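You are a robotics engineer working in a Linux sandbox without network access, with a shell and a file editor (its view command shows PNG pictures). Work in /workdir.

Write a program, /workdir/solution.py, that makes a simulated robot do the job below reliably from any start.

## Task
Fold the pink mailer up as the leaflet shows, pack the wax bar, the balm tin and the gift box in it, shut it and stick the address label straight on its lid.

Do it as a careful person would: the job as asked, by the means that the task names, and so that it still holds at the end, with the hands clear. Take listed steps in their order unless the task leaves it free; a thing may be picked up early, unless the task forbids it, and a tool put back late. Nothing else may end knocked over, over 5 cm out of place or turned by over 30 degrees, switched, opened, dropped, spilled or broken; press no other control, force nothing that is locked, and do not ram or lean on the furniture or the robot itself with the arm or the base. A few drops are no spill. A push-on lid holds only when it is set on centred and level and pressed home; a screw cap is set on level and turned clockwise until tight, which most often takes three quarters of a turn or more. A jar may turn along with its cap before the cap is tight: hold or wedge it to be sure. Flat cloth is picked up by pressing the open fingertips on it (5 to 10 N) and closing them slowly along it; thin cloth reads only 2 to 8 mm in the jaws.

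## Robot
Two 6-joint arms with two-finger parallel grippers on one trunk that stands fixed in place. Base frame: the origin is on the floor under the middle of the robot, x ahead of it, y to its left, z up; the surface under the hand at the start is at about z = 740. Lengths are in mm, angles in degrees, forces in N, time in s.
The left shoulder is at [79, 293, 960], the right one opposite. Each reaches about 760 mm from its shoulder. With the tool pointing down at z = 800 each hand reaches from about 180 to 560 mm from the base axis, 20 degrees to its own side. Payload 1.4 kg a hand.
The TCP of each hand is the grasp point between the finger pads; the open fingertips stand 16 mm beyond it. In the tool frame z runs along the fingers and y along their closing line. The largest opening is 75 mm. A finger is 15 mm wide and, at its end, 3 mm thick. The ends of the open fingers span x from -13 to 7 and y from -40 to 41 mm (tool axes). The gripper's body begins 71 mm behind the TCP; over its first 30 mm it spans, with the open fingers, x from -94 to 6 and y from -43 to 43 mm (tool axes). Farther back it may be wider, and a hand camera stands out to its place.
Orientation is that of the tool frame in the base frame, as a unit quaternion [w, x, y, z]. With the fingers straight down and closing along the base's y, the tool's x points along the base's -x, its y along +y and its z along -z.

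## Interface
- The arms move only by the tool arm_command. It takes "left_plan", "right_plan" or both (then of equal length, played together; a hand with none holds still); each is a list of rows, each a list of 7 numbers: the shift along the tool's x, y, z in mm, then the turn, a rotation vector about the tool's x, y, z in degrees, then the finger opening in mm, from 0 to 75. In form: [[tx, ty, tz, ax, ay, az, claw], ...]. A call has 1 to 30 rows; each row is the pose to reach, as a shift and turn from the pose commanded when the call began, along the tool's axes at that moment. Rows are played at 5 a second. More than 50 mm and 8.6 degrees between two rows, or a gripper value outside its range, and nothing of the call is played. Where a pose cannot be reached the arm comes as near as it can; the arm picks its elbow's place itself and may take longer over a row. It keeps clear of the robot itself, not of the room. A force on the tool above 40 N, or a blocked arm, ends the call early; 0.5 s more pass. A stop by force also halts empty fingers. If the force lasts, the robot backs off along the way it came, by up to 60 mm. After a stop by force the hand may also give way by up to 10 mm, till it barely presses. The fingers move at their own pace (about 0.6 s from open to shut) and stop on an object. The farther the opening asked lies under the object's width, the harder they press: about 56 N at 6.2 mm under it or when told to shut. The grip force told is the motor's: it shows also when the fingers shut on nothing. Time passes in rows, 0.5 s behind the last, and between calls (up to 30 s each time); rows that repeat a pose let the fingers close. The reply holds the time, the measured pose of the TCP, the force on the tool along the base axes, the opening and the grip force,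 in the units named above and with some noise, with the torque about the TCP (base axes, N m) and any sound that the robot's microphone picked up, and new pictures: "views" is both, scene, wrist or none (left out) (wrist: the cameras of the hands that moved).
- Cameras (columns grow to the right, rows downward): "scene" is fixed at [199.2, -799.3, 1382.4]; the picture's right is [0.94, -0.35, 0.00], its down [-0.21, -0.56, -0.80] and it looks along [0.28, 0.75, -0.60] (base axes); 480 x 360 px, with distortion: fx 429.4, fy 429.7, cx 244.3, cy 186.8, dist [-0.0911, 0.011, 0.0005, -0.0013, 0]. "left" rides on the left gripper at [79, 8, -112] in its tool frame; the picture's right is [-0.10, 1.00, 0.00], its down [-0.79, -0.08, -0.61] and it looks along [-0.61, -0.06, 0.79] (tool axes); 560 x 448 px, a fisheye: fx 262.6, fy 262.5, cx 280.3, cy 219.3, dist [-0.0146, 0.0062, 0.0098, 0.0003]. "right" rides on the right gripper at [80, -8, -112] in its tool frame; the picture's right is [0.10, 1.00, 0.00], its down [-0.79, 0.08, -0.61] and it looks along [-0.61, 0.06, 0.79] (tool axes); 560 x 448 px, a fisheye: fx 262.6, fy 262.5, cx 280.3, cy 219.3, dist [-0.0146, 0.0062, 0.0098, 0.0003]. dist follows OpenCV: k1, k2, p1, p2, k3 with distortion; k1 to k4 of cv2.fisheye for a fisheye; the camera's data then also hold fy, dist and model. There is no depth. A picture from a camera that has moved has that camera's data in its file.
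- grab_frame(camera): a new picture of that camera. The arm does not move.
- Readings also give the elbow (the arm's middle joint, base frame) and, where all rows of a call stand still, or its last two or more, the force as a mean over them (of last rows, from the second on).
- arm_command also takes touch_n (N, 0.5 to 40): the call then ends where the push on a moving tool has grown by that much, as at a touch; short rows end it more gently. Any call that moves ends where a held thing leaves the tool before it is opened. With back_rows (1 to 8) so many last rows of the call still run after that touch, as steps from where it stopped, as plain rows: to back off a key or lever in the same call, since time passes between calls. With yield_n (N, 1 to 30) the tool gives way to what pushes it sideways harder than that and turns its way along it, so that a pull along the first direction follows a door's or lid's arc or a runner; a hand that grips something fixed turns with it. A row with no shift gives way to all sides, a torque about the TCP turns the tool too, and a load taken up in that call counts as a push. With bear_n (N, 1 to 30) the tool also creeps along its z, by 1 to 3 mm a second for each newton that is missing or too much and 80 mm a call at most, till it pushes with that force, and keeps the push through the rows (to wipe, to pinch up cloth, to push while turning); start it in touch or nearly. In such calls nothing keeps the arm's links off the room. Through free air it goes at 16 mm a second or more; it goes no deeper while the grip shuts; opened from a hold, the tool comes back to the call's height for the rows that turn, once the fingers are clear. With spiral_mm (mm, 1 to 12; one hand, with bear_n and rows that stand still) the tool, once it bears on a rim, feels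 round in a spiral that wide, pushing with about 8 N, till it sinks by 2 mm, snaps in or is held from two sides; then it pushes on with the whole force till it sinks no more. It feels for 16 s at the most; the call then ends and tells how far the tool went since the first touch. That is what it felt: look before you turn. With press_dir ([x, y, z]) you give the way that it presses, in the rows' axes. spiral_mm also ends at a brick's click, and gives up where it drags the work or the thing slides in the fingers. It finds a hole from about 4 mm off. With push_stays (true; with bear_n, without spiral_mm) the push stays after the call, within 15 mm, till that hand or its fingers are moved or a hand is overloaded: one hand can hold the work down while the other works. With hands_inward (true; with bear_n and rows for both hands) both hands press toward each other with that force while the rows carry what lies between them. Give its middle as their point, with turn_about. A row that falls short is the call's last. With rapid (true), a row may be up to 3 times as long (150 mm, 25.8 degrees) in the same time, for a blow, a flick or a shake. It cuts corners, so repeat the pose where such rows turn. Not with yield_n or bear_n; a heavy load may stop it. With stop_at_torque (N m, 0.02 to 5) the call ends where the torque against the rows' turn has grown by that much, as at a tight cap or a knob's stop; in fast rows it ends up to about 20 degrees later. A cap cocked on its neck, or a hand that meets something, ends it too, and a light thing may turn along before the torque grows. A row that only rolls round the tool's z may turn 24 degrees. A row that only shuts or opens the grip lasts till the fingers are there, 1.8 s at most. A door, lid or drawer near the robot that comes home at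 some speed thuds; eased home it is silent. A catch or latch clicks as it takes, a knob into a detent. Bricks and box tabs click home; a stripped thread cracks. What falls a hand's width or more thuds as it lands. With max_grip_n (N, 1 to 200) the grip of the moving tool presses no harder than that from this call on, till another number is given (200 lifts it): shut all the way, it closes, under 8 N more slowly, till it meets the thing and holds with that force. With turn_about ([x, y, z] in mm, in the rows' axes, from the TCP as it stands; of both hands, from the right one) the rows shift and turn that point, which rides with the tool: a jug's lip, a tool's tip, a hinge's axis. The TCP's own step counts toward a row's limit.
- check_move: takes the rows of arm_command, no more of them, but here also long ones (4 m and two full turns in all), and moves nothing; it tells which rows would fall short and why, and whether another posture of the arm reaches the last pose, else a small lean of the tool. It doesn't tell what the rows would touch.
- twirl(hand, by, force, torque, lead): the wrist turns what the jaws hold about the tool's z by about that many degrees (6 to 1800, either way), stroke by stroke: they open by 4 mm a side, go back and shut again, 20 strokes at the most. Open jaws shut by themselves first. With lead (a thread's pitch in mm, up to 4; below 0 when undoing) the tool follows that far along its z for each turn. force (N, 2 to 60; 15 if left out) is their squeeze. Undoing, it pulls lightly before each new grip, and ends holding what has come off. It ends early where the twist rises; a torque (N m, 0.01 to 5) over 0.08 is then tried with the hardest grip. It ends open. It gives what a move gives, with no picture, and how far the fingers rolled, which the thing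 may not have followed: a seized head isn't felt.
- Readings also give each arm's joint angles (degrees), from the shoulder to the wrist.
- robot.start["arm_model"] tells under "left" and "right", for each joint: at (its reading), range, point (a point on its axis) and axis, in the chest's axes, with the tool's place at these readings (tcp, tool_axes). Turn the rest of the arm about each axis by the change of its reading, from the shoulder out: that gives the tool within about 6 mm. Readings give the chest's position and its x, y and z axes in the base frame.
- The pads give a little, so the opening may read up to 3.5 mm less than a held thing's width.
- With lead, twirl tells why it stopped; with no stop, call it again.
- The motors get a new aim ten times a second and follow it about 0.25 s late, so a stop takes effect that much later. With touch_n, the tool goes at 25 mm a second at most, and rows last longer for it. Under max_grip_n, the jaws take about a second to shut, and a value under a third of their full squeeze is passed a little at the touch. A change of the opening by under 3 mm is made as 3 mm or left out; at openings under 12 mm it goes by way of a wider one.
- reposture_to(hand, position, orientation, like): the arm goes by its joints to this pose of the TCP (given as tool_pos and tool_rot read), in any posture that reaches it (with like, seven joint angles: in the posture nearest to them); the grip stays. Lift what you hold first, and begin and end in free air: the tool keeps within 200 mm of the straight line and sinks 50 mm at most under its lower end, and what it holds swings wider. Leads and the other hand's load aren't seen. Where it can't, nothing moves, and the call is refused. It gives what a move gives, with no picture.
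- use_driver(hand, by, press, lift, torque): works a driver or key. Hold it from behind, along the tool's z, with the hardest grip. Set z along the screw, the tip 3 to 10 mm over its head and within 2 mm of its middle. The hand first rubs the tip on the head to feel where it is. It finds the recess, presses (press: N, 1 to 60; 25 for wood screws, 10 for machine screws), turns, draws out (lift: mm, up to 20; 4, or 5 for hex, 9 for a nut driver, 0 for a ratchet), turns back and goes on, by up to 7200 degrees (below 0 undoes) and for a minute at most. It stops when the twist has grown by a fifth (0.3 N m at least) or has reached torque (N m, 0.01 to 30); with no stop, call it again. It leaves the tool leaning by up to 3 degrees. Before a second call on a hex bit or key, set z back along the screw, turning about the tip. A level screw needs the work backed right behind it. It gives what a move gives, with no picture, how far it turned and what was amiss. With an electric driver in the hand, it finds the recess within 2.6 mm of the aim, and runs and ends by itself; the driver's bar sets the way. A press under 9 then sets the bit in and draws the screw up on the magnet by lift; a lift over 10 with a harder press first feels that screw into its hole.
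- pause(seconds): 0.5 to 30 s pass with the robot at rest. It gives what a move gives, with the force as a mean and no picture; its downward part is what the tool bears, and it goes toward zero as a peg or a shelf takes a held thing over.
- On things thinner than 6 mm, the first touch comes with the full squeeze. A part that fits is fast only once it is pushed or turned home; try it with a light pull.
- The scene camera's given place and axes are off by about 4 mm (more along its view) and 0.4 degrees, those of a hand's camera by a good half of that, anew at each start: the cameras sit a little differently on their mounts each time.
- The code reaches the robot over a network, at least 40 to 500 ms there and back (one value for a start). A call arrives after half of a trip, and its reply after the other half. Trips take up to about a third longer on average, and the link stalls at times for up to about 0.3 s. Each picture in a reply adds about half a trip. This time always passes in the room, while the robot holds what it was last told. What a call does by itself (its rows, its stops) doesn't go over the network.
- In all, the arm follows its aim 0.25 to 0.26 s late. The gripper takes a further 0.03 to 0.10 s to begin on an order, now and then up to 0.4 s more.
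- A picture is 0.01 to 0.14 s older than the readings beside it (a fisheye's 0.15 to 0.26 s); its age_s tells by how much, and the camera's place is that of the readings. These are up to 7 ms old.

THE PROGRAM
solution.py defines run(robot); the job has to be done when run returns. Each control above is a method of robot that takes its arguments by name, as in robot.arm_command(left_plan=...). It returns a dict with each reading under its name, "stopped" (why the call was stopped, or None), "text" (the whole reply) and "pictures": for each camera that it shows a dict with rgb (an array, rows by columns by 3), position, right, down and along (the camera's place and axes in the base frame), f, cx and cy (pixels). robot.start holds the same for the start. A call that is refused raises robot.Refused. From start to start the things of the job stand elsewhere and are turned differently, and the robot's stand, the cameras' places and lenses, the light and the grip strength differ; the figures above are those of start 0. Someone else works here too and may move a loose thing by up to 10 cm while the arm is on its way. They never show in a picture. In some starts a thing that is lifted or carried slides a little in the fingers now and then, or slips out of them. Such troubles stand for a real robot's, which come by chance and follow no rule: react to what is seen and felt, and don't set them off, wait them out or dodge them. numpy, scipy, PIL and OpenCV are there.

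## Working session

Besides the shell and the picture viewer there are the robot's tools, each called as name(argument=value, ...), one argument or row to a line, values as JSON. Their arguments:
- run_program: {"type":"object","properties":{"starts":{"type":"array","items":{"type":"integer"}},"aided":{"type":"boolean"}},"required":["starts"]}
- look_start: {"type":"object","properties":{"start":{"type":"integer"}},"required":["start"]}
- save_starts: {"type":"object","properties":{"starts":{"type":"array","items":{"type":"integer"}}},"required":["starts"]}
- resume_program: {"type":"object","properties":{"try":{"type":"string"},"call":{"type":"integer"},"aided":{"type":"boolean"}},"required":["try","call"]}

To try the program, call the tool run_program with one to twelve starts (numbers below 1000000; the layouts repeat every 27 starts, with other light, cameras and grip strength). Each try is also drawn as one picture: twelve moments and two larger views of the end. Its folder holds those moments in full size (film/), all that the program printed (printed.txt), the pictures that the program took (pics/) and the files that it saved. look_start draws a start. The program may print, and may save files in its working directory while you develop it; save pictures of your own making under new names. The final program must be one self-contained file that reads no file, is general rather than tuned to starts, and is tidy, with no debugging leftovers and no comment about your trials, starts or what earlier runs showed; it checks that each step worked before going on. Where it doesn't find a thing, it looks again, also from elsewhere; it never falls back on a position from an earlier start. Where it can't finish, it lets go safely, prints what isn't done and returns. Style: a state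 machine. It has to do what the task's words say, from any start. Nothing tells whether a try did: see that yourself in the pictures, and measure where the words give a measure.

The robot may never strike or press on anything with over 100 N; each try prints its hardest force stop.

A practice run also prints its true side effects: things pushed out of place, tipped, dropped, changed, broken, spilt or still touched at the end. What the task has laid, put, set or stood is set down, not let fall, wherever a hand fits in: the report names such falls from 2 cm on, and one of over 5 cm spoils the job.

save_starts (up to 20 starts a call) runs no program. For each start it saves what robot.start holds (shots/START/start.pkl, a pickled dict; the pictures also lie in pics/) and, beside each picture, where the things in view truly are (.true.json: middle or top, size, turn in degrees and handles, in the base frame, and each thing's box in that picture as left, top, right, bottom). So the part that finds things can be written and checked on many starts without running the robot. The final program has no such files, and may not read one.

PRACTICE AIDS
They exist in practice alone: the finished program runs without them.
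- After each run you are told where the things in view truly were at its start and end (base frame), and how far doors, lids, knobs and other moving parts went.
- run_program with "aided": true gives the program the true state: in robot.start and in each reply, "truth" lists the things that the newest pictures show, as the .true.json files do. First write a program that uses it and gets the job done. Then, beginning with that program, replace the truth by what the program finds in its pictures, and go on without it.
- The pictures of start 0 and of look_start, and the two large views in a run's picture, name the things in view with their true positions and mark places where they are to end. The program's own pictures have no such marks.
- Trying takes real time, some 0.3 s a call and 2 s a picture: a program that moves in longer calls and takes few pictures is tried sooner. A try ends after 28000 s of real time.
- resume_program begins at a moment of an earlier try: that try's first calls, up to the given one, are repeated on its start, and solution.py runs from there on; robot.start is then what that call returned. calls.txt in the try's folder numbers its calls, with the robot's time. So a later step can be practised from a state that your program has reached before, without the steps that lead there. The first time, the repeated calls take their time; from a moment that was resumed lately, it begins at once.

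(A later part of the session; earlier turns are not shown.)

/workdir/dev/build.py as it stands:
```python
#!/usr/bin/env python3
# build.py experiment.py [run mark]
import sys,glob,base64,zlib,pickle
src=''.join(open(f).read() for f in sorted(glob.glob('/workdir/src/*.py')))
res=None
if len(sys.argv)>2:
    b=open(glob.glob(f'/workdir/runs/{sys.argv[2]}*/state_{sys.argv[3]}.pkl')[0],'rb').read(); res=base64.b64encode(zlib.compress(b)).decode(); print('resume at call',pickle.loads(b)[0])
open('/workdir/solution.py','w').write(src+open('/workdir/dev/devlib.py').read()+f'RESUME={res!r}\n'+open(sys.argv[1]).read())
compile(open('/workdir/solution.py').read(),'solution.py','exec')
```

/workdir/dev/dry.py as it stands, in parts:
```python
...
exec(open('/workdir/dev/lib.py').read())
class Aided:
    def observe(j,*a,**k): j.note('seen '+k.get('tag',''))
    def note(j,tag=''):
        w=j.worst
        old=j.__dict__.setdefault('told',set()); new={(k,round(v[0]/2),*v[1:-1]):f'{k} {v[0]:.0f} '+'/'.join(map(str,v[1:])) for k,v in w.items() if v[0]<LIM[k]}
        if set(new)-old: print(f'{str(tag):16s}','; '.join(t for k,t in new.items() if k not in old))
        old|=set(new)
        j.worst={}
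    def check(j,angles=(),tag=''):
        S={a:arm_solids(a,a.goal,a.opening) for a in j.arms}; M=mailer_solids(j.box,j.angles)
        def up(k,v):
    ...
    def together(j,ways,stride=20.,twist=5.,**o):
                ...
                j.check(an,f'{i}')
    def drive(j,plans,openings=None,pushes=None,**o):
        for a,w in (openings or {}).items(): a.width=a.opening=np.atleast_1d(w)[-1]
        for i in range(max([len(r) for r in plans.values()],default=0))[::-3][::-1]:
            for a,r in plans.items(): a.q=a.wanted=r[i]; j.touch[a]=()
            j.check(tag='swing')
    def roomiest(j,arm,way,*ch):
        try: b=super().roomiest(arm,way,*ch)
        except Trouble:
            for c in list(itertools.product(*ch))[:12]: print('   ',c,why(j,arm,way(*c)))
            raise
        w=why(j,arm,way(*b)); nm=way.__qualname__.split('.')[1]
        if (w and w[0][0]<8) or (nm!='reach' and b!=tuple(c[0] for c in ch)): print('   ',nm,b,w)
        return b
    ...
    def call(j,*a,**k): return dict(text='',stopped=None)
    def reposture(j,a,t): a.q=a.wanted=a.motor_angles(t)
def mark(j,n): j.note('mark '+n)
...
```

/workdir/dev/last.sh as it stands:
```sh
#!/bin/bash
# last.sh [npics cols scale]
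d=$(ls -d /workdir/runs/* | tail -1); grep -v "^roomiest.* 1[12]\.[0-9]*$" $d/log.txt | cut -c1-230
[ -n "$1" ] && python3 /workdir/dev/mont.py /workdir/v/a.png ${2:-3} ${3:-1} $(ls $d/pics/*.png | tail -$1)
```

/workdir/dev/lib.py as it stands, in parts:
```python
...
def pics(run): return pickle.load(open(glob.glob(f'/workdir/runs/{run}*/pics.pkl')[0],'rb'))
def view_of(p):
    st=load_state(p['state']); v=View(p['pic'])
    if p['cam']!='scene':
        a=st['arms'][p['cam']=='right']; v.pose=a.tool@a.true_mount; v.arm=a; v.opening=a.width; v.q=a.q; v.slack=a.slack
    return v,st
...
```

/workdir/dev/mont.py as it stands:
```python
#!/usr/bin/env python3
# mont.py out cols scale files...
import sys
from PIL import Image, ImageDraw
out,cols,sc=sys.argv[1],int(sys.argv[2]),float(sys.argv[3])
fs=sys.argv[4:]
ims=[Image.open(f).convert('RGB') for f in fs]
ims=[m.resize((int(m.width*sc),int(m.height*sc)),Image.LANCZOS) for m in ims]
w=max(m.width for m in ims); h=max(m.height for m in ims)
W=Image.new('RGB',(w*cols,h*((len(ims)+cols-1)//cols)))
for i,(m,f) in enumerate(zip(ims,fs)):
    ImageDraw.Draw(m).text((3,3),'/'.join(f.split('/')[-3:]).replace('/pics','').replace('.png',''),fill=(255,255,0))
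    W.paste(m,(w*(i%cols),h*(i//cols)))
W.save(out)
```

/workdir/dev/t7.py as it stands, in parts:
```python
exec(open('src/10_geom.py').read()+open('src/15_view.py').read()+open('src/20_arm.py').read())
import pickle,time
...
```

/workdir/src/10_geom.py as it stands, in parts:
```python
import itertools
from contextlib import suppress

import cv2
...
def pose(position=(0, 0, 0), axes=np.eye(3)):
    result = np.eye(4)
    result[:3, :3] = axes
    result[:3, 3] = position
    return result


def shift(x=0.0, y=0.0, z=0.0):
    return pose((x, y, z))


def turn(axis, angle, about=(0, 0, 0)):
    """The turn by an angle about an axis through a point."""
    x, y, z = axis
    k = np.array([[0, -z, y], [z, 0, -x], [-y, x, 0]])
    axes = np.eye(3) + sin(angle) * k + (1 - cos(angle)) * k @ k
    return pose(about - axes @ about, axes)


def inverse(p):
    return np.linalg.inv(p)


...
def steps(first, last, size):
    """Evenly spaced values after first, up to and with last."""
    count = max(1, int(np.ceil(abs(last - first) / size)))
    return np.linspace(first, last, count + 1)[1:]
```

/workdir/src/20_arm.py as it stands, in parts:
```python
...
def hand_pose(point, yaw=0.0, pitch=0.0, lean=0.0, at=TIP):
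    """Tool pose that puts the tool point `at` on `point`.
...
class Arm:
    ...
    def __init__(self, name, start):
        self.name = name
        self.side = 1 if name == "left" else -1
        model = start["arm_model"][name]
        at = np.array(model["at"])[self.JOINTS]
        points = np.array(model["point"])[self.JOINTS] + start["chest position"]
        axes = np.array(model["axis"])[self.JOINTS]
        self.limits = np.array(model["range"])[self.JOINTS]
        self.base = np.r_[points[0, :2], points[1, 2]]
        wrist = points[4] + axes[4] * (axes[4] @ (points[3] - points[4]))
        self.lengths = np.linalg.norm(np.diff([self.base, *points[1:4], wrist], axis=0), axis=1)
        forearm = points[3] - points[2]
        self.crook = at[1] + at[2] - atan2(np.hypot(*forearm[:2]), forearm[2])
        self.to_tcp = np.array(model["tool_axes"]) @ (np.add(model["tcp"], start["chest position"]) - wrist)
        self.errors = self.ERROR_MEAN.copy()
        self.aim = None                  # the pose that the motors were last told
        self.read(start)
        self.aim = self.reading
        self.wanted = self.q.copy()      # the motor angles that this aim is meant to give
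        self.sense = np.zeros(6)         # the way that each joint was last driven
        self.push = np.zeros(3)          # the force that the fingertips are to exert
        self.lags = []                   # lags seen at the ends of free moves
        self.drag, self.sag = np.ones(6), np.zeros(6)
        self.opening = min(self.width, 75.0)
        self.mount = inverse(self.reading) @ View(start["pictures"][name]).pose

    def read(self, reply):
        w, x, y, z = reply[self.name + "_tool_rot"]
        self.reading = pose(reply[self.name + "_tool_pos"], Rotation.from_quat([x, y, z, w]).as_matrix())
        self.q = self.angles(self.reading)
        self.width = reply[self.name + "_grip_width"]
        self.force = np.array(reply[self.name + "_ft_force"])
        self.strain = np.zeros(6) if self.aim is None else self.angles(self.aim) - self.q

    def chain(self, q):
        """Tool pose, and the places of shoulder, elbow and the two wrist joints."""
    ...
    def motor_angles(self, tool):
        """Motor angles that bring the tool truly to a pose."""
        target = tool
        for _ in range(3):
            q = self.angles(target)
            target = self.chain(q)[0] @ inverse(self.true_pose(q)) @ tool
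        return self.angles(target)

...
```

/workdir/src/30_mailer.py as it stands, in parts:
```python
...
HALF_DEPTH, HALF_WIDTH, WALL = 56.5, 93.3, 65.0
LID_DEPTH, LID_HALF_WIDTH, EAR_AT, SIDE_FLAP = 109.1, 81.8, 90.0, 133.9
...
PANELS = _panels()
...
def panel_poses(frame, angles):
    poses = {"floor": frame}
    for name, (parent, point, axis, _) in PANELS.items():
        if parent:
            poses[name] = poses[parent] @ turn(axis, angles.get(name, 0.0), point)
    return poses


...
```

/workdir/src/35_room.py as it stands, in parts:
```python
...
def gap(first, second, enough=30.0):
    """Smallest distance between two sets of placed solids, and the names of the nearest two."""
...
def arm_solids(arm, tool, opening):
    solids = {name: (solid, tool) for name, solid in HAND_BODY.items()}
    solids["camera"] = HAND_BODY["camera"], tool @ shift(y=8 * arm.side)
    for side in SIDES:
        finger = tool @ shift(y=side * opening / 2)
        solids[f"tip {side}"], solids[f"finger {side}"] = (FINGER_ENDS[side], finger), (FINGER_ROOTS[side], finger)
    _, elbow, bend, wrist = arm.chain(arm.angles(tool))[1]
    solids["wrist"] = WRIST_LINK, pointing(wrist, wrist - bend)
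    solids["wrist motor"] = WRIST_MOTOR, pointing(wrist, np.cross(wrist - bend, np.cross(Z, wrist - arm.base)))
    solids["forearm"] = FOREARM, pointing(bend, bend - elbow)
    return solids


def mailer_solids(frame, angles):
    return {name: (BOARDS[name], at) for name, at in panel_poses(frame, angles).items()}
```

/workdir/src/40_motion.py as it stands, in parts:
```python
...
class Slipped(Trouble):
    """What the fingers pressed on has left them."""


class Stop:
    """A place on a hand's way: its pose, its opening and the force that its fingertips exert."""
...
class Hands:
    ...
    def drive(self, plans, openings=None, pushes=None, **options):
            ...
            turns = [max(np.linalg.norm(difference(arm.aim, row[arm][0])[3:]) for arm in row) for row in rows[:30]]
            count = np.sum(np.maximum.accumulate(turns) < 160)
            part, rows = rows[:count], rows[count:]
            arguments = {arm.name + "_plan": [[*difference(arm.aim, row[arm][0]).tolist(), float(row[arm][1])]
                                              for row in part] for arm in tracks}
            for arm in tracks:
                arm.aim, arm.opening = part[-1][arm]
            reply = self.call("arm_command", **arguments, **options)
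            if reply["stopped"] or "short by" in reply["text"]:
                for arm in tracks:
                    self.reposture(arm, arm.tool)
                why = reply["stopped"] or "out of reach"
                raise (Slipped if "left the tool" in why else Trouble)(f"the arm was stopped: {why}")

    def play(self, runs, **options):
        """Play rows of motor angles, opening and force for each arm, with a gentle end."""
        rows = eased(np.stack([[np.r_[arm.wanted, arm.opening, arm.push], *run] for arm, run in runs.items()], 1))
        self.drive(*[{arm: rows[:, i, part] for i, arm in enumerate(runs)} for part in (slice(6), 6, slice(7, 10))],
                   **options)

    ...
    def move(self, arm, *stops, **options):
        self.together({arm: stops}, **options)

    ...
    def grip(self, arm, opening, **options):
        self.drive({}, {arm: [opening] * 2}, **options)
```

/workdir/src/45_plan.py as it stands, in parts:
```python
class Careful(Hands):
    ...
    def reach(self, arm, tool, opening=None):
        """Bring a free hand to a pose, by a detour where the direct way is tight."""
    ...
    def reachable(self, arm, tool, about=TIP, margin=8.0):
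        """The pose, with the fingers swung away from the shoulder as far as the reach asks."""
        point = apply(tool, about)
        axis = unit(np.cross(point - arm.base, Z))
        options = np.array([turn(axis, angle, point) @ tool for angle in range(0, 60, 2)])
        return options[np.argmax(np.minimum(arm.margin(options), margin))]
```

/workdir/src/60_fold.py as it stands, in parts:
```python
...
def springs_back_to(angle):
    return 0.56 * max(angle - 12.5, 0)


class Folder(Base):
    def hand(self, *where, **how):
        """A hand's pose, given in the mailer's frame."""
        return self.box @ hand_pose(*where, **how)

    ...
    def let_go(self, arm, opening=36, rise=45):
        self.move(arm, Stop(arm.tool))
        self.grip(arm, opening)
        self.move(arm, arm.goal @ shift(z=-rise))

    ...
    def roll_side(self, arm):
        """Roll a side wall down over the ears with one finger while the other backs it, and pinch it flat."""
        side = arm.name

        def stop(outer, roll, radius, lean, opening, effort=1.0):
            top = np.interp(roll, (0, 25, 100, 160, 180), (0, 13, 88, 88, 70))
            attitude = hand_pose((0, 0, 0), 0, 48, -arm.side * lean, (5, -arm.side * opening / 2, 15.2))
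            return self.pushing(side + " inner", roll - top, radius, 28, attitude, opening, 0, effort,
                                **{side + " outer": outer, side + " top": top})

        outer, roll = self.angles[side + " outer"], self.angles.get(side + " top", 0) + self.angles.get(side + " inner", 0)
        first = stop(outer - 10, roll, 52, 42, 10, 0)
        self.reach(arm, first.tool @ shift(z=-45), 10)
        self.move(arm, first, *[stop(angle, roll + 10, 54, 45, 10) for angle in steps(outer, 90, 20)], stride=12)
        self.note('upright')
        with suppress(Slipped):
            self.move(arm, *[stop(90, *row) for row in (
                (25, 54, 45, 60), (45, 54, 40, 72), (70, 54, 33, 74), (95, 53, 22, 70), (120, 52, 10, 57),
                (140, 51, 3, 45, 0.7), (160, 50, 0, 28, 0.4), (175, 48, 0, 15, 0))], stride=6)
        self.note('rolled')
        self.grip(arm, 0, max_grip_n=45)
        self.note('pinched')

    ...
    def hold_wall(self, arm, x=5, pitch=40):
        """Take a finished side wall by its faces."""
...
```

View /workdir/v/a.png

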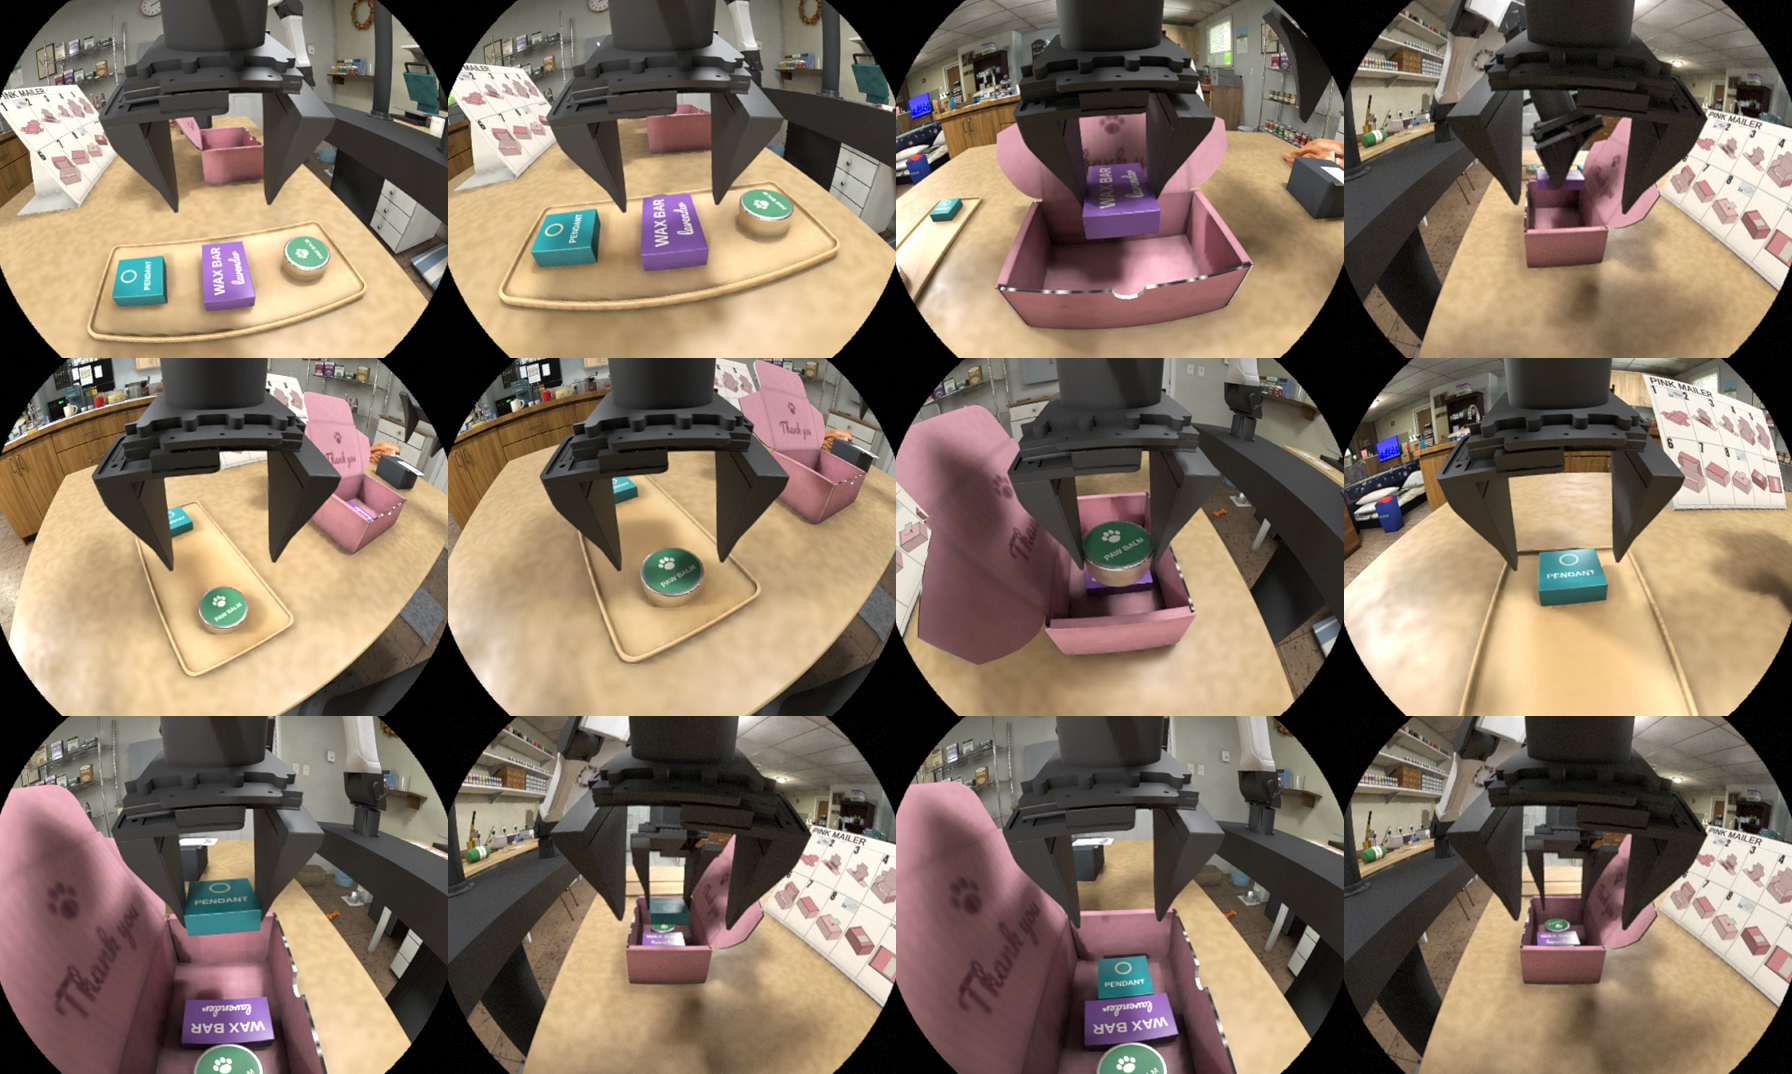

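```bash
cd /workdir && cat > dev/t15.py <<'E'
exec(open('/workdir/dev/lib.py').read())
P=pics('041')
for p in P[17:24]: print(p['n'],p['truth']['pink mailer']['centre'],p['truth']['pink mailer']['yaw'])
v,st=view_of(P[20]); j=Folder.__new__(Folder); j.__dict__.update(st); L,R=j.left,j.right=j.arms
for dz in(0,-20,-40,-60,-85):
    S=arm_solids(L,shift(z=dz)@L.tool,51); M=mailer_solids(j.box,j.angles)
    print(dz,[(round(g[0]),*g[1:]) for k in S for g in [gap({k:S[k]},M,20)] if g[1]])
E
python3 dev/t15.py; ls runs/041_start13/film;  python3 dev/mont.py v/a.png 3 1.3 $(ls runs/041_start13/film/* | tail -3)
```

```text
261 [399.0, 1.0, 741.0] -88.0
265 [399.0, 1.0, 741.0] -88.0
267 [399.0, 1.0, 741.0] -88.0
274 [405.0, -3.0, 741.0] -94.0
275 [405.0, -3.0, 741.0] -94.0
281 [402.0, -3.0, 741.0] -93.0
282 [402.0, -3.0, 741.0] -93.0
0 []
-20 []
-40 []
-60 [(18, 'tip 1', 'lid'), (15, 'finger 1', 'back'), (20, 'tip -1', 'front'), (15, 'finger -1', 'front')]
-85 [(15, 'plate', 'lid'), (8, 'tip 1', 'floor'), (7, 'finger 1', 'back'), (8, 'tip -1', 'floor'), (7, 'finger -1', 'front')]
00_452s.png
01_476s.png
02_476s.png
03_501s.png
04_528s.png
05_557s.png
06_557s.png
07_588s.png
08_622s.png
09_657s.png
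10_657s.png
11_660s.png
```

View /workdir/v/a.png

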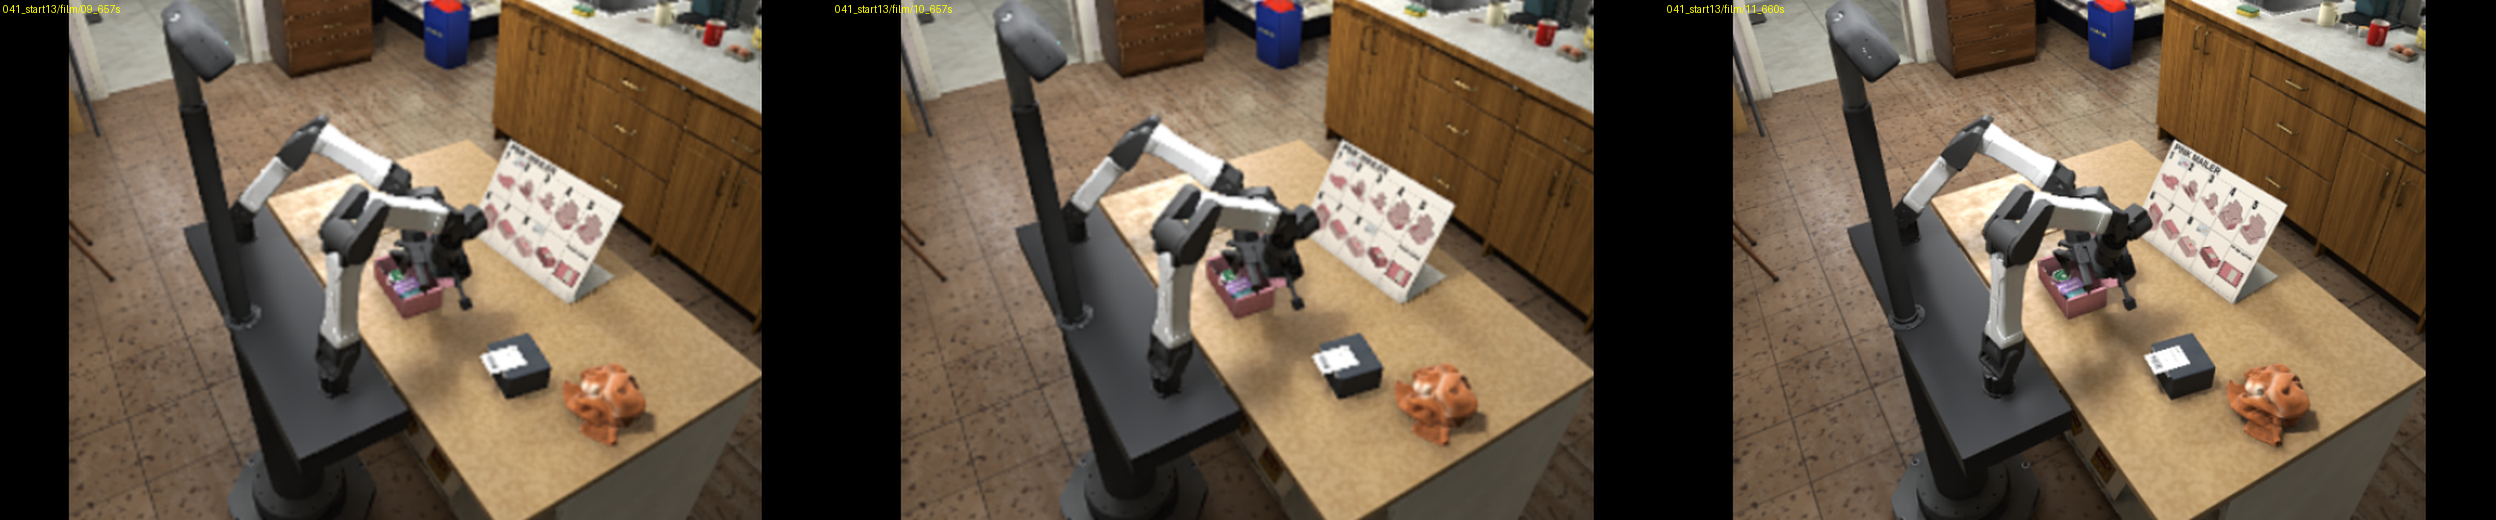

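```bash
cd /workdir && cat > src/80_close.py <<'E'


# ---------------------------------------------------------------- shutting the lid

class Closer(Packer):

    def riding(self, name, upright, reference, **angles):
        """Carry a hand's pose along with a panel, from the reference folds to others."""
        before = panel_poses(pose(), {"back": 90, **reference})[name]
        return panel_poses(self.box, {**self.angles, **angles})[name] @ inverse(before) @ upright

    def crease_tuck(self, arm, peak=85):
        """Take the tuck flap between the fingers and turn it forward."""
        def stop(slant, angle, askew=0.0, opening=None):
            upright = hand_pose((HALF_DEPTH, arm.side * 35, 205), -arm.side * 90, slant)
            upright = turn(-Y, askew, (HALF_DEPTH, 0, 222)) @ upright
            return Stop(self.riding("tuck", upright, {}, tuck=angle), opening, angles={"tuck": angle})

        def way(slant):
            first = stop(slant, 0, 42, 46)
            return [Stop(first.tool @ shift(z=-45), 46), first, stop(slant, 0, 42, 24), stop(slant, 20, 24, 14),
                    stop(slant, 42, 4, 5), *[stop(slant, angle, 0, 0) for angle in steps(42, peak, 15)]]

        slant, = self.roomiest(arm, way, (30, 40, 20, 50))
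        stops = way(slant)
        self.reach(arm, stops[0].tool, 46)
        self.move(arm, *stops[1:3], stride=10)
        self.note('astride')
        self.move(arm, *stops[3:], stride=4, twist=4, max_grip_n=45)
        self.call("pause", seconds=3)
        self.note('turned')
        rest = springs_back_to(peak)
        self.move(arm, stop(slant, rest + 5, 0, 0))
        self.angles["tuck"] = rest
        self.let_go(arm, 40, 55)
        self.note('tuck')

    def on_wing(self, arm, lid, wing, pitch, askew=0.0, opening=None, down=0.0):
        """The stop of a hand that holds its wing by the faces, at a pitch against the lid."""
        name = arm.name + " wing"
        upright = hand_pose((HALF_DEPTH - 38, arm.side * LID_HALF_WIDTH, 138), 0, pitch)
        upright = turn(-arm.side * Z, askew, (HALF_DEPTH - 50, arm.side * LID_HALF_WIDTH, 0)) @ upright
        angles = {"lid": lid, name: wing}
        return Stop(self.riding(name, upright, {name: 90}, **angles), opening, -down * Z, angles)

    def fold_wings(self):
        """Turn both wings in, and lower the lid by them until they stand between the side walls."""
        def both(*rows, **options):
            self.together({arm: [self.on_wing(arm, *row) for row in rows] for arm in self.arms}, **options)

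        lid = self.angles["lid"]
        for arm in self.arms:
            self.reach(arm, self.on_wing(arm, lid, 0, 56, 40).tool @ shift(z=-40), 44)
        both((lid, 0, 56, 40, 44), (lid, 0, 56, 40, 20), stride=10)
        self.note('astride')
        both((lid, 18, 56, 22, 12), (lid, 36, 56, 6, 5), *[(lid, wing, 56, 0, 0) for wing in (50, 65, 80, 93)],
             stride=4, twist=4, max_grip_n=45)
        self.note('turned')
        both(*[(angle, 93, 56, 0, 0, 3) for angle in steps(lid, 8, 10)], twist=3)
        self.note('raised')
        for arm in self.arms:
            self.move(arm, Stop(arm.tool))
            self.grip(arm, 13)
            self.move(arm, self.on_wing(arm, 8, 99, 30), twist=4)
            self.move(arm, self.on_wing(arm, 8, 93, 30, 0, 0))
            self.grip(arm, 0)
            self.note('anew')
        for rows in ((15,22),(30,),(38,44)):
            both(*[(angle, 93, 30, 0, 0, 3) for angle in rows], twist=3)
            self.note('lowered')
        self.call("pause", seconds=5)
        self.angles.update({"lid": 40, "left wing": 88, "right wing": 88})
E
cat > exp/e13.py <<'E'
class Job(Aided,Closer): pass
def experiment(j):
    L,R=j.arms
    if DRY:
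        j.angles={k:90 for k in PANELS if k not in('lid','tuck','left wing','right wing')}; j.things.pop('items'); j.angles['lid']=-26
        j.reposture(L,j.hand((0,-40,95),-90,23)); L.opening=56; j.reposture(R,j.reachable(R,j.hand((-20,-190,160),75,30))); R.opening=75
    j.hold_wall(L); j.crease_tuck(R); j.let_go(L); j.observe(R,L); mark(j,'tuck')
    j.fold_wings(); mark(j,'wings')
    j.let_go(L,16); j.observe(L); j.let_go(R,16); j.observe(R); j.call('pause',seconds=20); j.observe(R,L)
E
python3 dev/dry.py exp/e13.py 403 0 -3 420 -120 0 450 -60 0
```

```text
===== 403.0 0.0 -3.0
    crease_tuck (40,) []
tuck             finger -4 finger -1/tuck/r/0
seen             finger -3 tip -1/left top/l/0
    (0, 0, 0) [(-190, 'joint', 3, 19), (-12, 'wrist motor', 'tuck', 7), (4, 'tip -1', 'left outer', 2)]
    (0, 0, 80) [(-190, 'joint', 3, 28)]
    (0, 60, 0) [(-190, 'joint', 3, 24), (-117, 'joint', 5, 20), (0, 'camera', 'platform', 2)]
    (0, 60, 80) [(-190, 'joint', 3, 29), (-117, 'joint', 5, 24), (0, 'camera', 'platform', 4)]
    (60, 0, 0) [(-190, 'joint', 3, 24), (-124, 'joint', 5, 20)]
    (60, 0, 80) [(-190, 'joint', 3, 28), (-124, 'joint', 5, 24)]
    (60, 60, 0) [(-190, 'joint', 3, 26), (-123, 'joint', 5, 20)]
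    (60, 60, 80) [(-190, 'joint', 3, 31)]
    (130, 0, 0) [(-190, 'joint', 3, 25)]
    (130, 0, 80) [(-190, 'joint', 3, 29)]
    (130, 60, 0) [(-190, 'joint', 3, 26), (-137, 'joint', 5, 19)]
    (130, 60, 80) [(-190, 'joint', 3, 31), (-132, 'joint', 5, 23)]
there is no room for the left hand
===== 420.0 -120.0 0.0
    (0, 0, 0) [(-34, 'joint', 6, 0)]
    (0, 0, 80) [(-34, 'joint', 6, 0)]
    (0, 60, 0) [(-35, 'joint', 6, 0), (6, 'camera', 'platform', 16)]
    (0, 60, 80) [(-33, 'joint', 6, 0), (6, 'camera', 'platform', 19)]
    (60, 0, 0) [(-33, 'joint', 6, 0)]
    (60, 0, 80) [(-33, 'joint', 6, 0)]
    (60, 60, 0) [(-34, 'joint', 6, 0)]
    (60, 60, 80) [(-34, 'joint', 6, 0)]
    (130, 0, 0) [(-37, 'joint', 6, 0)]
    (130, 0, 80) [(-40, 'joint', 6, 0)]
    (130, 60, 0) [(-39, 'joint', 6, 0)]
    (130, 60, 80) [(-34, 'joint', 6, 0)]
there is no room for the left hand
===== 450.0 -60.0 0.0
    crease_tuck (40,) []
tuck             finger -4 finger -1/tuck/r/0
seen             finger -3 tip -1/left top/l/0
    (0, 0, 0) [(-182, 'joint', 3, 16), (4, 'tip -1', 'left top', 1), (6, 'wrist motor', 'tuck', 7)]
    (0, 0, 80) [(-182, 'joint', 3, 24), (-114, 'joint', 5, 21)]
    (0, 60, 0) [(-182, 'joint', 3, 22), (11, 'wrist motor', 'tuck', 10)]
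    (0, 60, 80) [(-182, 'joint', 3, 28)]
    (60, 0, 0) [(-182, 'joint', 3, 19), (-116, 'joint', 5, 16)]
    (60, 0, 80) [(-182, 'joint', 3, 25), (-119, 'joint', 5, 21)]
    (60, 60, 0) [(-182, 'joint', 3, 23), (-126, 'joint', 5, 19)]
    (60, 60, 80) [(-182, 'joint', 3, 29), (-127, 'joint', 5, 25)]
    (130, 0, 0) [(-182, 'joint', 3, 22)]
    (130, 0, 80) [(-182, 'joint', 3, 25), (-125, 'joint', 5, 20)]
    (130, 60, 0) [(-182, 'joint', 3, 23)]
    (130, 60, 80) [(-182, 'joint', 3, 30)]
there is no room for the left hand
```

```bash
cd /workdir && sed -i 's/upright = turn(-arm.side \* Z, askew/upright = turn(arm.side * Z, askew/' src/80_close.py && sed -i 's/j.hand((0,-40,95),-90,23)/j.hand((0,40,95),-90,23)/' exp/e13.py && python3 dev/dry.py exp/e13.py 403 0 -3 420 -120 0 450 -60 0
```

```text
===== 403.0 0.0 -3.0
    crease_tuck (40,) []
tuck             finger -4 finger -1/tuck/r/0
seen             finger -3 tip -1/left top/l/0
turned           hands 11 wrist motor/wrist motor/5
anew             hands 14 wrist motor/wrist motor/0; card 7 plate/tuck/l/0; finger -11 finger -1/tuck/l/0
anew             hands 5 wrist motor/wrist motor/0; card 7 plate/tuck/r/0; finger -11 finger 1/tuck/r/0
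lowered          hands 12 wrist motor/wrist motor/0
seen             room 4 camera/platform/r/0
===== 420.0 -120.0 0.0
    crease_tuck (50,) []
tuck             finger -6 finger -1/tuck/r/0
seen             finger -3 tip -1/left top/l/0
anew             hands 15 wrist motor/wrist motor/0; card 7 plate/tuck/l/0; finger -11 finger -1/tuck/l/0
anew             hands 11 wrist motor/wrist motor/0; card 7 plate/tuck/r/0; finger -11 finger 1/tuck/r/0
lowered          joint 4 r/3/1
seen             joint -2 r/2/0
===== 450.0 -60.0 0.0
    crease_tuck (40,) []
tuck             finger -4 finger -1/tuck/r/0
seen             finger -3 tip -1/left top/l/0
anew             card 7 plate/tuck/l/0; finger -11 finger -1/tuck/l/0
anew             hands 12 wrist motor/wrist motor/0; card 7 plate/tuck/r/0; finger -11 finger 1/tuck/r/0
```

```bash
cd /workdir && sed -i 's/, 93/, 91/g; s/8, 99, 30)/8, 97, 30, -6)/' src/80_close.py && sed -i 's/let_go(L,16)/let_go(L,14,30)/; s/let_go(R,16)/let_go(R,14,30)/' exp/e13.py && python3 dev/dry.py exp/e13.py 403 0 -3 && python3 dev/build.py exp/e13.py 041 packed
```

```text
===== 403.0 0.0 -3.0
    crease_tuck (40,) []
tuck             finger -4 finger -1/tuck/r/0
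seen             finger -3 tip -1/left top/l/0
anew             finger -11 finger -1/tuck/l/0
anew             hands 14 wrist motor/wrist motor/0; finger -11 finger 1/tuck/r/0
lowered          finger -11 finger -1/tuck/l/0
lowered          finger -11 finger 1/tuck/r/0
resume at call 284
```

resume_program(
  try="041_start13",
  call=284,
  aided=true,
)

```text
start 13: the program ran to its end; ended at 724 s after 25 calls; force stops 0; side effects: order box right dust is still touched; order box left dust is still touched; picture: runs/042_start13/film.png
truly, at the start (base frame, mm): pink mailer middle [380.0, -39.0, 741.0], turned -100.0 degrees; wax bar middle [434.0, 320.0, 753.0], turned -90.0 degrees; pink mailer inside top [384.0, -39.0, 743.0], turned -100.0 degrees; balm tin middle [346.0, 315.0, 753.0], turned -79.0 degrees; gift box middle [522.0, 325.0, 753.0], turned -83.0 degrees; address label middle [439.0, -390.0, 815.0], turned -100.0 degrees; pink mailer left inner wall middle [415.0, 155.0, 741.0], turned to 0.0 degrees (shut 90.0, open 0.0); pink mailer left wall top middle [409.0, 121.0, 741.0], turned to 0.0 degrees (shut 90.0, open 0.0); pink mailer left front ear middle [315.0, 90.0, 741.0], turned to -0.0 degrees (shut 90.0, open 0.0); order tray middle [434.0, 320.0, 744.0], turned -87.0 degrees; pink mailer left outer wall middle [403.0, 85.0, 741.0], turned to -0.0 degrees (shut 90.0, open 0.0); label feeder middle [476.0, -396.0, 777.0], turned -100.0 degrees; pink mailer left back ear middle [487.0, 59.0, 741.0], turned to 0.0 degrees (shut 90.0, open 0.0); pink mailer right inner wall middle [345.0, -233.0, 741.0], turned to 0.0 degrees (shut 90.0, open 0.0); pink mailer front wall middle [293.0, -23.0, 741.0], turned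 to 0.0 degrees (shut 90.0, open 0.0); pink mailer right wall top middle [351.0, -198.0, 741.0], turned to 0.0 degrees (shut 90.0, open 0.0)
truly, at the end (base frame, mm): pink mailer middle [417.0, -12.0, 744.0], turned -92.0 degrees; wax bar middle [412.0, -6.0, 754.0], turned 2.0 degrees; pink mailer inside top [421.0, -12.0, 746.0], turned -92.0 degrees; balm tin middle [410.0, 44.0, 754.0], turned -152.0 degrees; gift box middle [412.0, -55.0, 755.0], turned -179.0 degrees; address label middle [439.0, -390.0, 815.0], turned -100.0 degrees; pink mailer right lid wing middle [477.0, -116.0, 867.0], turned to 32.4 degrees (shut 90.0, open 0.0); pink mailer left lid wing middle [488.0, 90.0, 865.0], turned to 25.3 degrees (shut 90.0, open 0.0); pink mailer right wall top middle [411.0, -101.0, 810.0], turned to 87.8 degrees (shut 90.0, open 0.0); pink mailer left wall top middle [419.0, 79.0, 808.0], turned to 88.3 degrees (shut 90.0, open 0.0); pink mailer lid middle [493.0, -14.0, 862.0], turned to -24.0 degrees (shut 90.0, open 0.0); pink mailer left back ear middle [451.0, 77.0, 776.0], turned to 89.5 degrees (shut 90.0, open 0.0); pink mailer right outer wall middle [412.0, -105.0, 777.0], turned to 89.6 degrees (shut 90.0, open 0.0); pink mailer right inner wall middle [412.0, -98.0, 778.0], turned to 91.5 degrees (shut 90.0, open 0.0); pink mailer tuck flap middle [501.0, -14.0, 938.0], turned to 48.6 degrees (shut 90.0, open 0.0); pink mailer left outer wall middle [420.0, 82.0, 776.0], turned to 89.6 degrees (shut 90.0, open 0.0)
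truly, parts that move: pink mailer left inner wall turns from 90 (shut) to 0 (open) degrees: 0 at the start, 0 to 91 on the way, 91 at the end; pink mailer left wall top turns from 90 (shut) to 0 (open) degrees: 0 at the start, 0 to 90.7 on the way, 88.3 at the end; pink mailer left front ear turns from 90 (shut) to 0 (open) degrees: -0 at the start, -0 to 89.6 on the way, 89.5 at the end; pink mailer left outer wall turns from 90 (shut) to 0 (open) degrees: -0 at the start, -0 to 90 on the way, 89.6 at the end; pink mailer left back ear turns from 90 (shut) to 0 (open) degrees: 0 at the start, 0 to 89.5 on the way, 89.5 at the end; pink mailer right inner wall turns from 90 (shut) to 0 (open) degrees: 0 at the start, 0 to 91.5 on the way, 91.5 at the end; pink mailer front wall turns from 90 (shut) to 0 (open) degrees: 0 at the start, 0 to 89.4 on the way, 89.4 at the end; pink mailer right wall top turns from 90 (shut) to 0 (open) degrees: 0 at the start, 0 to 87.9 on the way, 87.8 at the end
CRASH
```

```bash
cd /workdir && dev/last.sh
```

```text
    crease_tuck (40,) []
[290] astride [402.0, -3.0, 741.0] -3.0 0 front=89 back=89 lid=-30 tuck=4 LFE=90 LBE=90 LO=90 LT=90 LI=91 | l (7,89,46) (2,-1,1) F(1,-1,8) w9 r (132,-35,190) (1,0,1) F(-2,-2,0) w24
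[292] turned [402.0, -3.0, 742.0] -3.0 0 lid=-28 tuck=87 | r (80,-34,183) (-1,1,3) F(-1,-1,3) w2
[296] tuck [402.0, -3.0, 741.0] -3.0 0 tuck=49 | r (86,-72,232) (-1,-2,-5) F(-1,0,-2) w40
[301] seen  [403.9   0.7] -3.14 front=89 back=89 lid=-27 tuck=49 LFE=90 LBE=90 LW=-1 LO=90 LT=88 LI=91
== mark tuck 301 t 700.3
[306] astride [403.0, -3.0, 741.0] -3.0 0 LW=-2 LT=88 RW=-2 RO=90 RT=88 RI=92 | l (97,123,124) (-1,0,-2) F(1,1,1) w20 r (97,-122,125) (-1,1,-1) F(0,-1,1) w20
  ! 307 stopped in row 8 (right hand): the held thing left the tool; the commanded pose is now the measured one
Traceback (most recent call last):
  File "solution.py", line 1412, in run
    try: experiment(j)
  File "solution.py", line 1485, in experiment
    j.fold_wings(); mark(j,'wings')
  File "solution.py", line 1340, in fold_wings
    both((lid, 18, 56, 22, 12), (lid, 36, 56, 6, 5), *[(lid, wing, 56, 0, 0) for wing in (50, 65, 80, 91)],
  File "solution.py", line 1333, in both
    self.together({arm: [self.on_wing(arm, *row) for row in rows] for arm in self.arms}, **options)
  File "solution.py", line 797, in together
    self.play(runs, **options)
  File "solution.py", line 780, in play
    self.drive(*[{arm: rows[:, i, part] for i, arm in enumerate(runs)} for part in (slice(6), 6, slice(7, 10))],
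  File "solution.py", line 775, in drive
    raise (Slipped if "left the tool" in why else Trouble)(f"the arm was stopped: {why}")
<run_path>.Slipped: the arm was stopped: stopped in row 8 (right hand): the held thing left the tool; the commanded pose is now the measured one

== mark end 309 t 723.7
real 90.62 cpu 2.71 pics 2
```

```bash
cd /workdir && python3 - <<'E'
s=open('src/40_motion.py').read()
old=s[s.index("    def reposture"):s.index("    def drive")]
new='''    def set_aim(self, arm, aim):
        """Give the motors an aim outright; after this it is known exactly."""
        arm.aim = aim
        x, y, z, w = Rotation.from_matrix(aim[:3, :3]).as_quat().tolist()
        self.call("reposture_to", hand=arm.name, position=aim[:3, 3].tolist(),
                  orientation=[w, x, y, z], like=np.insert(arm.angles(aim), 2, 0).tolist())

    def reposture(self, arm, tool):
        arm.wanted, arm.sense, arm.push = arm.motor_angles(tool), np.zeros(6), np.zeros(3)
        self.set_aim(arm, arm.chain(arm.wanted)[0])

'''
s=s.replace(old,new)
old=s[s.index('            if reply["stopped"] or "short by"'):s.index("    def play")]
new='''            why = reply["stopped"] or ("out of reach" if "short by" in reply["text"] else "")
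            slipped = "left the tool" in why
            if slipped and not any(arm.held for arm in tracks):      # a fold gave way between the fingers
                done = int(re.search(r"\\d+", why + " 30").group())
                for arm in tracks:
                    self.set_aim(arm, part[:done][-1][arm][0])
                rows = part[min(done, len(part) - 1):] + rows
            elif why:
                for arm in tracks:
                    self.reposture(arm, arm.tool)
                raise (Slipped if slipped else Trouble)(f"the arm was stopped: {why}")

'''
s=s.replace(old,new).replace('''"""What the fingers pressed on has left them."""''','''"""What the hand carried has left it."""''')
open('src/40_motion.py','w').write(s)
s=open('src/10_geom.py').read().replace("import itertools\n","import itertools\nimport re\n"); open('src/10_geom.py','w').write(s)
s=open('src/20_arm.py').read().replace("""        self.lags = []  ""","""        self.held = {}                   # the solid that the hand carries, with its pose in the tool's frame
        self.lags = []  """); open('src/20_arm.py','w').write(s)
s=open('src/35_room.py').read().replace("""    _, elbow, bend, wrist =""","""    solids.update({name: (solid, tool @ at) for name, (solid, at) in arm.held.items()})
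    _, elbow, bend, wrist ="""); open('src/35_room.py','w').write(s)
s=open('src/60_fold.py').read().replace("""        with suppress(Slipped):
            self.move(arm, *[stop(90, *row) for row in (
                (25, 54, 45, 60), (45, 54, 40, 72), (70, 54, 33, 74), (95, 53, 22, 70), (120, 52, 10, 57),
                (140""","""        self.move(arm, *[stop(90, *row) for row in (
            (25, 54, 45, 60), (45, 54, 40, 72), (70, 54, 33, 74), (95, 53, 22, 70), (120, 52, 10, 57),
            (140"""); open('src/60_fold.py','w').write(s)
open('dev/devlib.py','a').write("Arm.held={}\n"); open('dev/lib.py','a').write("Arm.held={}\n")
E
sed -i 's/^    j.hold_wall(L); j.crease_tuck/    if DRY: j.hold_wall(L); j.crease_tuck/' exp/e13.py && python3 dev/dry.py exp/e13.py 403 0 -3 | tail -1 && python3 dev/build.py exp/e13.py 042 tuck
```

```text
lowered          finger -11 finger 1/tuck/r/0
resume at call 301
```

resume_program(
  try="042_start13",
  call=301,
  aided=true,
)

```text
start 13: the program ran to its end; ended at 798 s after 35 calls; force stops 0; side effects: none; picture: runs/043_start13/film.png
truly, at the start (base frame, mm): pink mailer middle [380.0, -39.0, 741.0], turned -100.0 degrees; wax bar middle [434.0, 320.0, 753.0], turned -90.0 degrees; pink mailer inside top [384.0, -39.0, 743.0], turned -100.0 degrees; balm tin middle [346.0, 315.0, 753.0], turned -79.0 degrees; gift box middle [522.0, 325.0, 753.0], turned -83.0 degrees; address label middle [439.0, -390.0, 815.0], turned -100.0 degrees; pink mailer left inner wall middle [415.0, 155.0, 741.0], turned to 0.0 degrees (shut 90.0, open 0.0); pink mailer left wall top middle [409.0, 121.0, 741.0], turned to 0.0 degrees (shut 90.0, open 0.0); pink mailer left front ear middle [315.0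, 90.0, 741.0], turned to -0.0 degrees (shut 90.0, open 0.0); order tray middle [434.0, 320.0, 744.0], turned -87.0 degrees; pink mailer left outer wall middle [403.0, 85.0, 741.0], turned to -0.0 degrees (shut 90.0, open 0.0); label feeder middle [476.0, -396.0, 777.0], turned -100.0 degrees; pink mailer left back ear middle [487.0, 59.0, 741.0], turned to 0.0 degrees (shut 90.0, open 0.0); pink mailer right inner wall middle [345.0, -233.0, 741.0], turned to 0.0 degrees (shut 90.0, open 0.0); pink mailer front wall middle [293.0, -23.0, 741.0], turned to 0.0 degrees (shut 90.0, open 0.0); pink mailer right wall top middle [351.0, -198.0, 741.0], turned to 0.0 degrees (shut 90.0, open 0.0)
truly, at the end (base frame, mm): pink mailer middle [422.0, 6.0, 742.0], turned -107.0 degrees; wax bar middle [415.0, 14.0, 752.0], turned -13.0 degrees; pink mailer inside top [426.0, 5.0, 743.0], turned -107.0 degrees; balm tin middle [428.0, 61.0, 752.0], turned -169.0 degrees; gift box middle [402.0, -34.0, 752.0], turned 165.0 degrees; address label middle [439.0, -390.0, 815.0], turned -100.0 degrees; pink mailer right wall top middle [395.0, -80.0, 806.0], turned to 95.0 degrees (shut 90.0, open 0.0); pink mailer right lid wing middle [427.0, -97.0, 861.0], turned to 52.0 degrees (shut 90.0, open 0.0); pink mailer right front ear middle [365.0, -70.0, 773.0], turned to 89.5 degrees (shut 90.0, open 0.0); pink mailer front wall middle [368.0, 23.0, 774.0], turned to 89.5 degrees (shut 90.0, open 0.0); pink mailer right outer wall middle [394.0, -83.0, 774.0], turned to 89.6 degrees (shut 90.0, open 0.0); pink mailer left wall top middle [449.0, 92.0, 806.0], turned to 92.2 degrees (shut 90.0, open 0.0); pink mailer left inner wall middle [448.0, 89.0, 774.0], turned to 87.2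 degrees (shut 90.0, open 0.0); pink mailer left outer wall middle [450.0, 95.0, 774.0], turned to 89.6 degrees (shut 90.0, open 0.0); pink mailer lid middle [474.0, -10.0, 861.0], turned to 1.5 degrees (shut 90.0, open 0.0); pink mailer left lid wing middle [486.0, 89.0, 861.0], turned to 47.7 degrees (shut 90.0, open 0.0)
truly, parts that move: pink mailer left inner wall turns from 90 (shut) to 0 (open) degrees: 0 at the start, 0 to 91 on the way, 87.2 at the end; pink mailer left wall top turns from 90 (shut) to 0 (open) degrees: 0 at the start, 0 to 93.4 on the way, 92.2 at the end; pink mailer left front ear turns from 90 (shut) to 0 (open) degrees: -0 at the start, -0 to 89.5 on the way, 89.5 at the end; pink mailer left outer wall turns from 90 (shut) to 0 (open) degrees: -0 at the start, -0 to 89.9 on the way, 89.6 at the end; pink mailer left back ear turns from 90 (shut) to 0 (open) degrees: 0 at the start, 0 to 89.5 on the way, 89.5 at the end; pink mailer right inner wall turns from 90 (shut) to 0 (open) degrees: 0 at the start, 0 to 91.6 on the way, 85 at the end; pink mailer front wall turns from 90 (shut) to 0 (open) degrees: 0 at the start, 0 to 89.5 on the way, 89.5 at the end; pink mailer right wall top turns from 90 (shut) to 0 (open) degrees: 0 at the start, 0 to 95.3 on the way, 95 at the end
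```

```bash
cd /workdir && dev/last.sh
```

```text
[306] astride [403.0, -4.0, 741.0] -3.0 0 lid=-29 tuck=49 LW=-2 LO=90 LT=88 LI=91 RW=-1 RO=90 RT=88 RI=92 | l (98,123,126) (0,0,0) F(0,0,1) w20 r (98,-122,125) (-1,1,-1) F(-1,-1,1) w20
  ! 307 stopped in row 8 (right hand): the held thing left the tool; the commanded pose is now the measured one
[310] turned [410.0, -5.0, 742.0] -3.0 0 lid=-28 LW=90 RW=91 | l (56,80,148) (-2,-2,0) F(-2,1,0) w2 r (59,-81,147) (2,1,-1) F(-1,-1,0) w2
[311] raised [406.0, -4.0, 742.0] -3.0 0 lid=5 | l (7,78,128) (-5,-3,-5) F(-1,1,3) w2 r (10,-82,130) (-2,-1,-3) F(-1,0,4) w2
[316] anew [420.0, -2.0, 741.0] -12.0 0 front=89 tuck=39 LFE=90 LW=51 RW=82 | l (11,81,132) (-1,0,-1) F(0,-2,0) w0 r (11,-85,130) (-1,-4,-3) F(0,-1,3) w2
[321] anew [420.0, 9.0, 741.0] -15.0 0 lid=-4 RW=78 | r (11,-79,132) (-1,2,-1) F(0,2,0) w2
[322] lowered [423.0, 7.0, 744.0] -18.0 2 RW=75 | l (-18,88,103) (-15,7,-17) F(2,-1,0) w0 r (-6,-82,120) (-3,-1,0) F(1,2,3) w2
[323] lowered [423.0, 7.0, 746.0] -18.0 3  | l (-24,90,92) (-13,9,-18) F(0,-1,1) w0 r (-13,-84,111) (-3,-3,0) F(-2,0,6) w2
[324] lowered [423.0, 7.0, 749.0] -17.0 5 LW=50 LT=93 LI=87 RW=77 RT=95 RI=85 | l (-28,87,75) (-9,6,-18) F(0,0,1) w0 r (-14,-84,109) (5,-3,16) F(-2,-2,11) w2
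== mark wings 325 t 764.4
[329] seen  [421.4   6.7] -17.53 front=90 back=89 lid=22 tuck=39 LFE=90 LO=90 LT=93 LI=87 RW=78 RO=90 RT=95
[333] seen  [422.7  10.2] -17.24 front=90 back=89 lid=2 LW=48 LO=90 LT=92 LI=87 RFE=90 RW=52 RO=90 RT=95
[336] seen  [422.7  10.2] -17.24 front=90 back=89 lid=2 LW=48 LO=90 LT=92 LI=87 RFE=90 RW=52 RO=90 RT=95
== mark end 336 t 796.4
real 149.45 cpu 2.14 pics 4
```

```bash
cd /workdir && python3 - <<'E'
s=open('src/80_close.py').read()
a=s.index("        both(*[(angle, 91, 56, 0, 0, 3) for angle in steps(lid, 8"); b=s.index('        self.call("pause", seconds=5)')
s=s[:a]+'''        both(*[(angle, 92, 56, 0, 0, 3) for angle in steps(lid, 14, 10)], twist=3)
        self.note('raised')
        for angle in (22,30,38,46):
            both((angle, 92, 70 - angle, 0, 0, 4), stride=4)
            self.note(('lowered', self.reply.get('left_grip_force'), self.reply.get('right_grip_force')))
'''+s[b:]
s=s.replace("             stride=4, twist=4, max_grip_n=45)","             stride=4, twist=4, max_grip_n=18)")
open('src/80_close.py','w').write(s)
s=open('dev/dry.py').read().replace("class Aided:\n","class Aided:\n    reply={}; clicks=0\n"); open('dev/dry.py','w').write(s)
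E
python3 dev/dry.py exp/e13.py 403 0 -3 | tail -3 && python3 dev/build.py exp/e13.py 042 tuck
```

```text
('lowered', None, None) finger -7 finger -1/tuck/l/0
('lowered', None, None) finger -10 finger 1/tuck/r/0
('lowered', None, None) card 7 plate/tuck/l/0; finger -11 finger -1/tuck/l/0
resume at call 301
```

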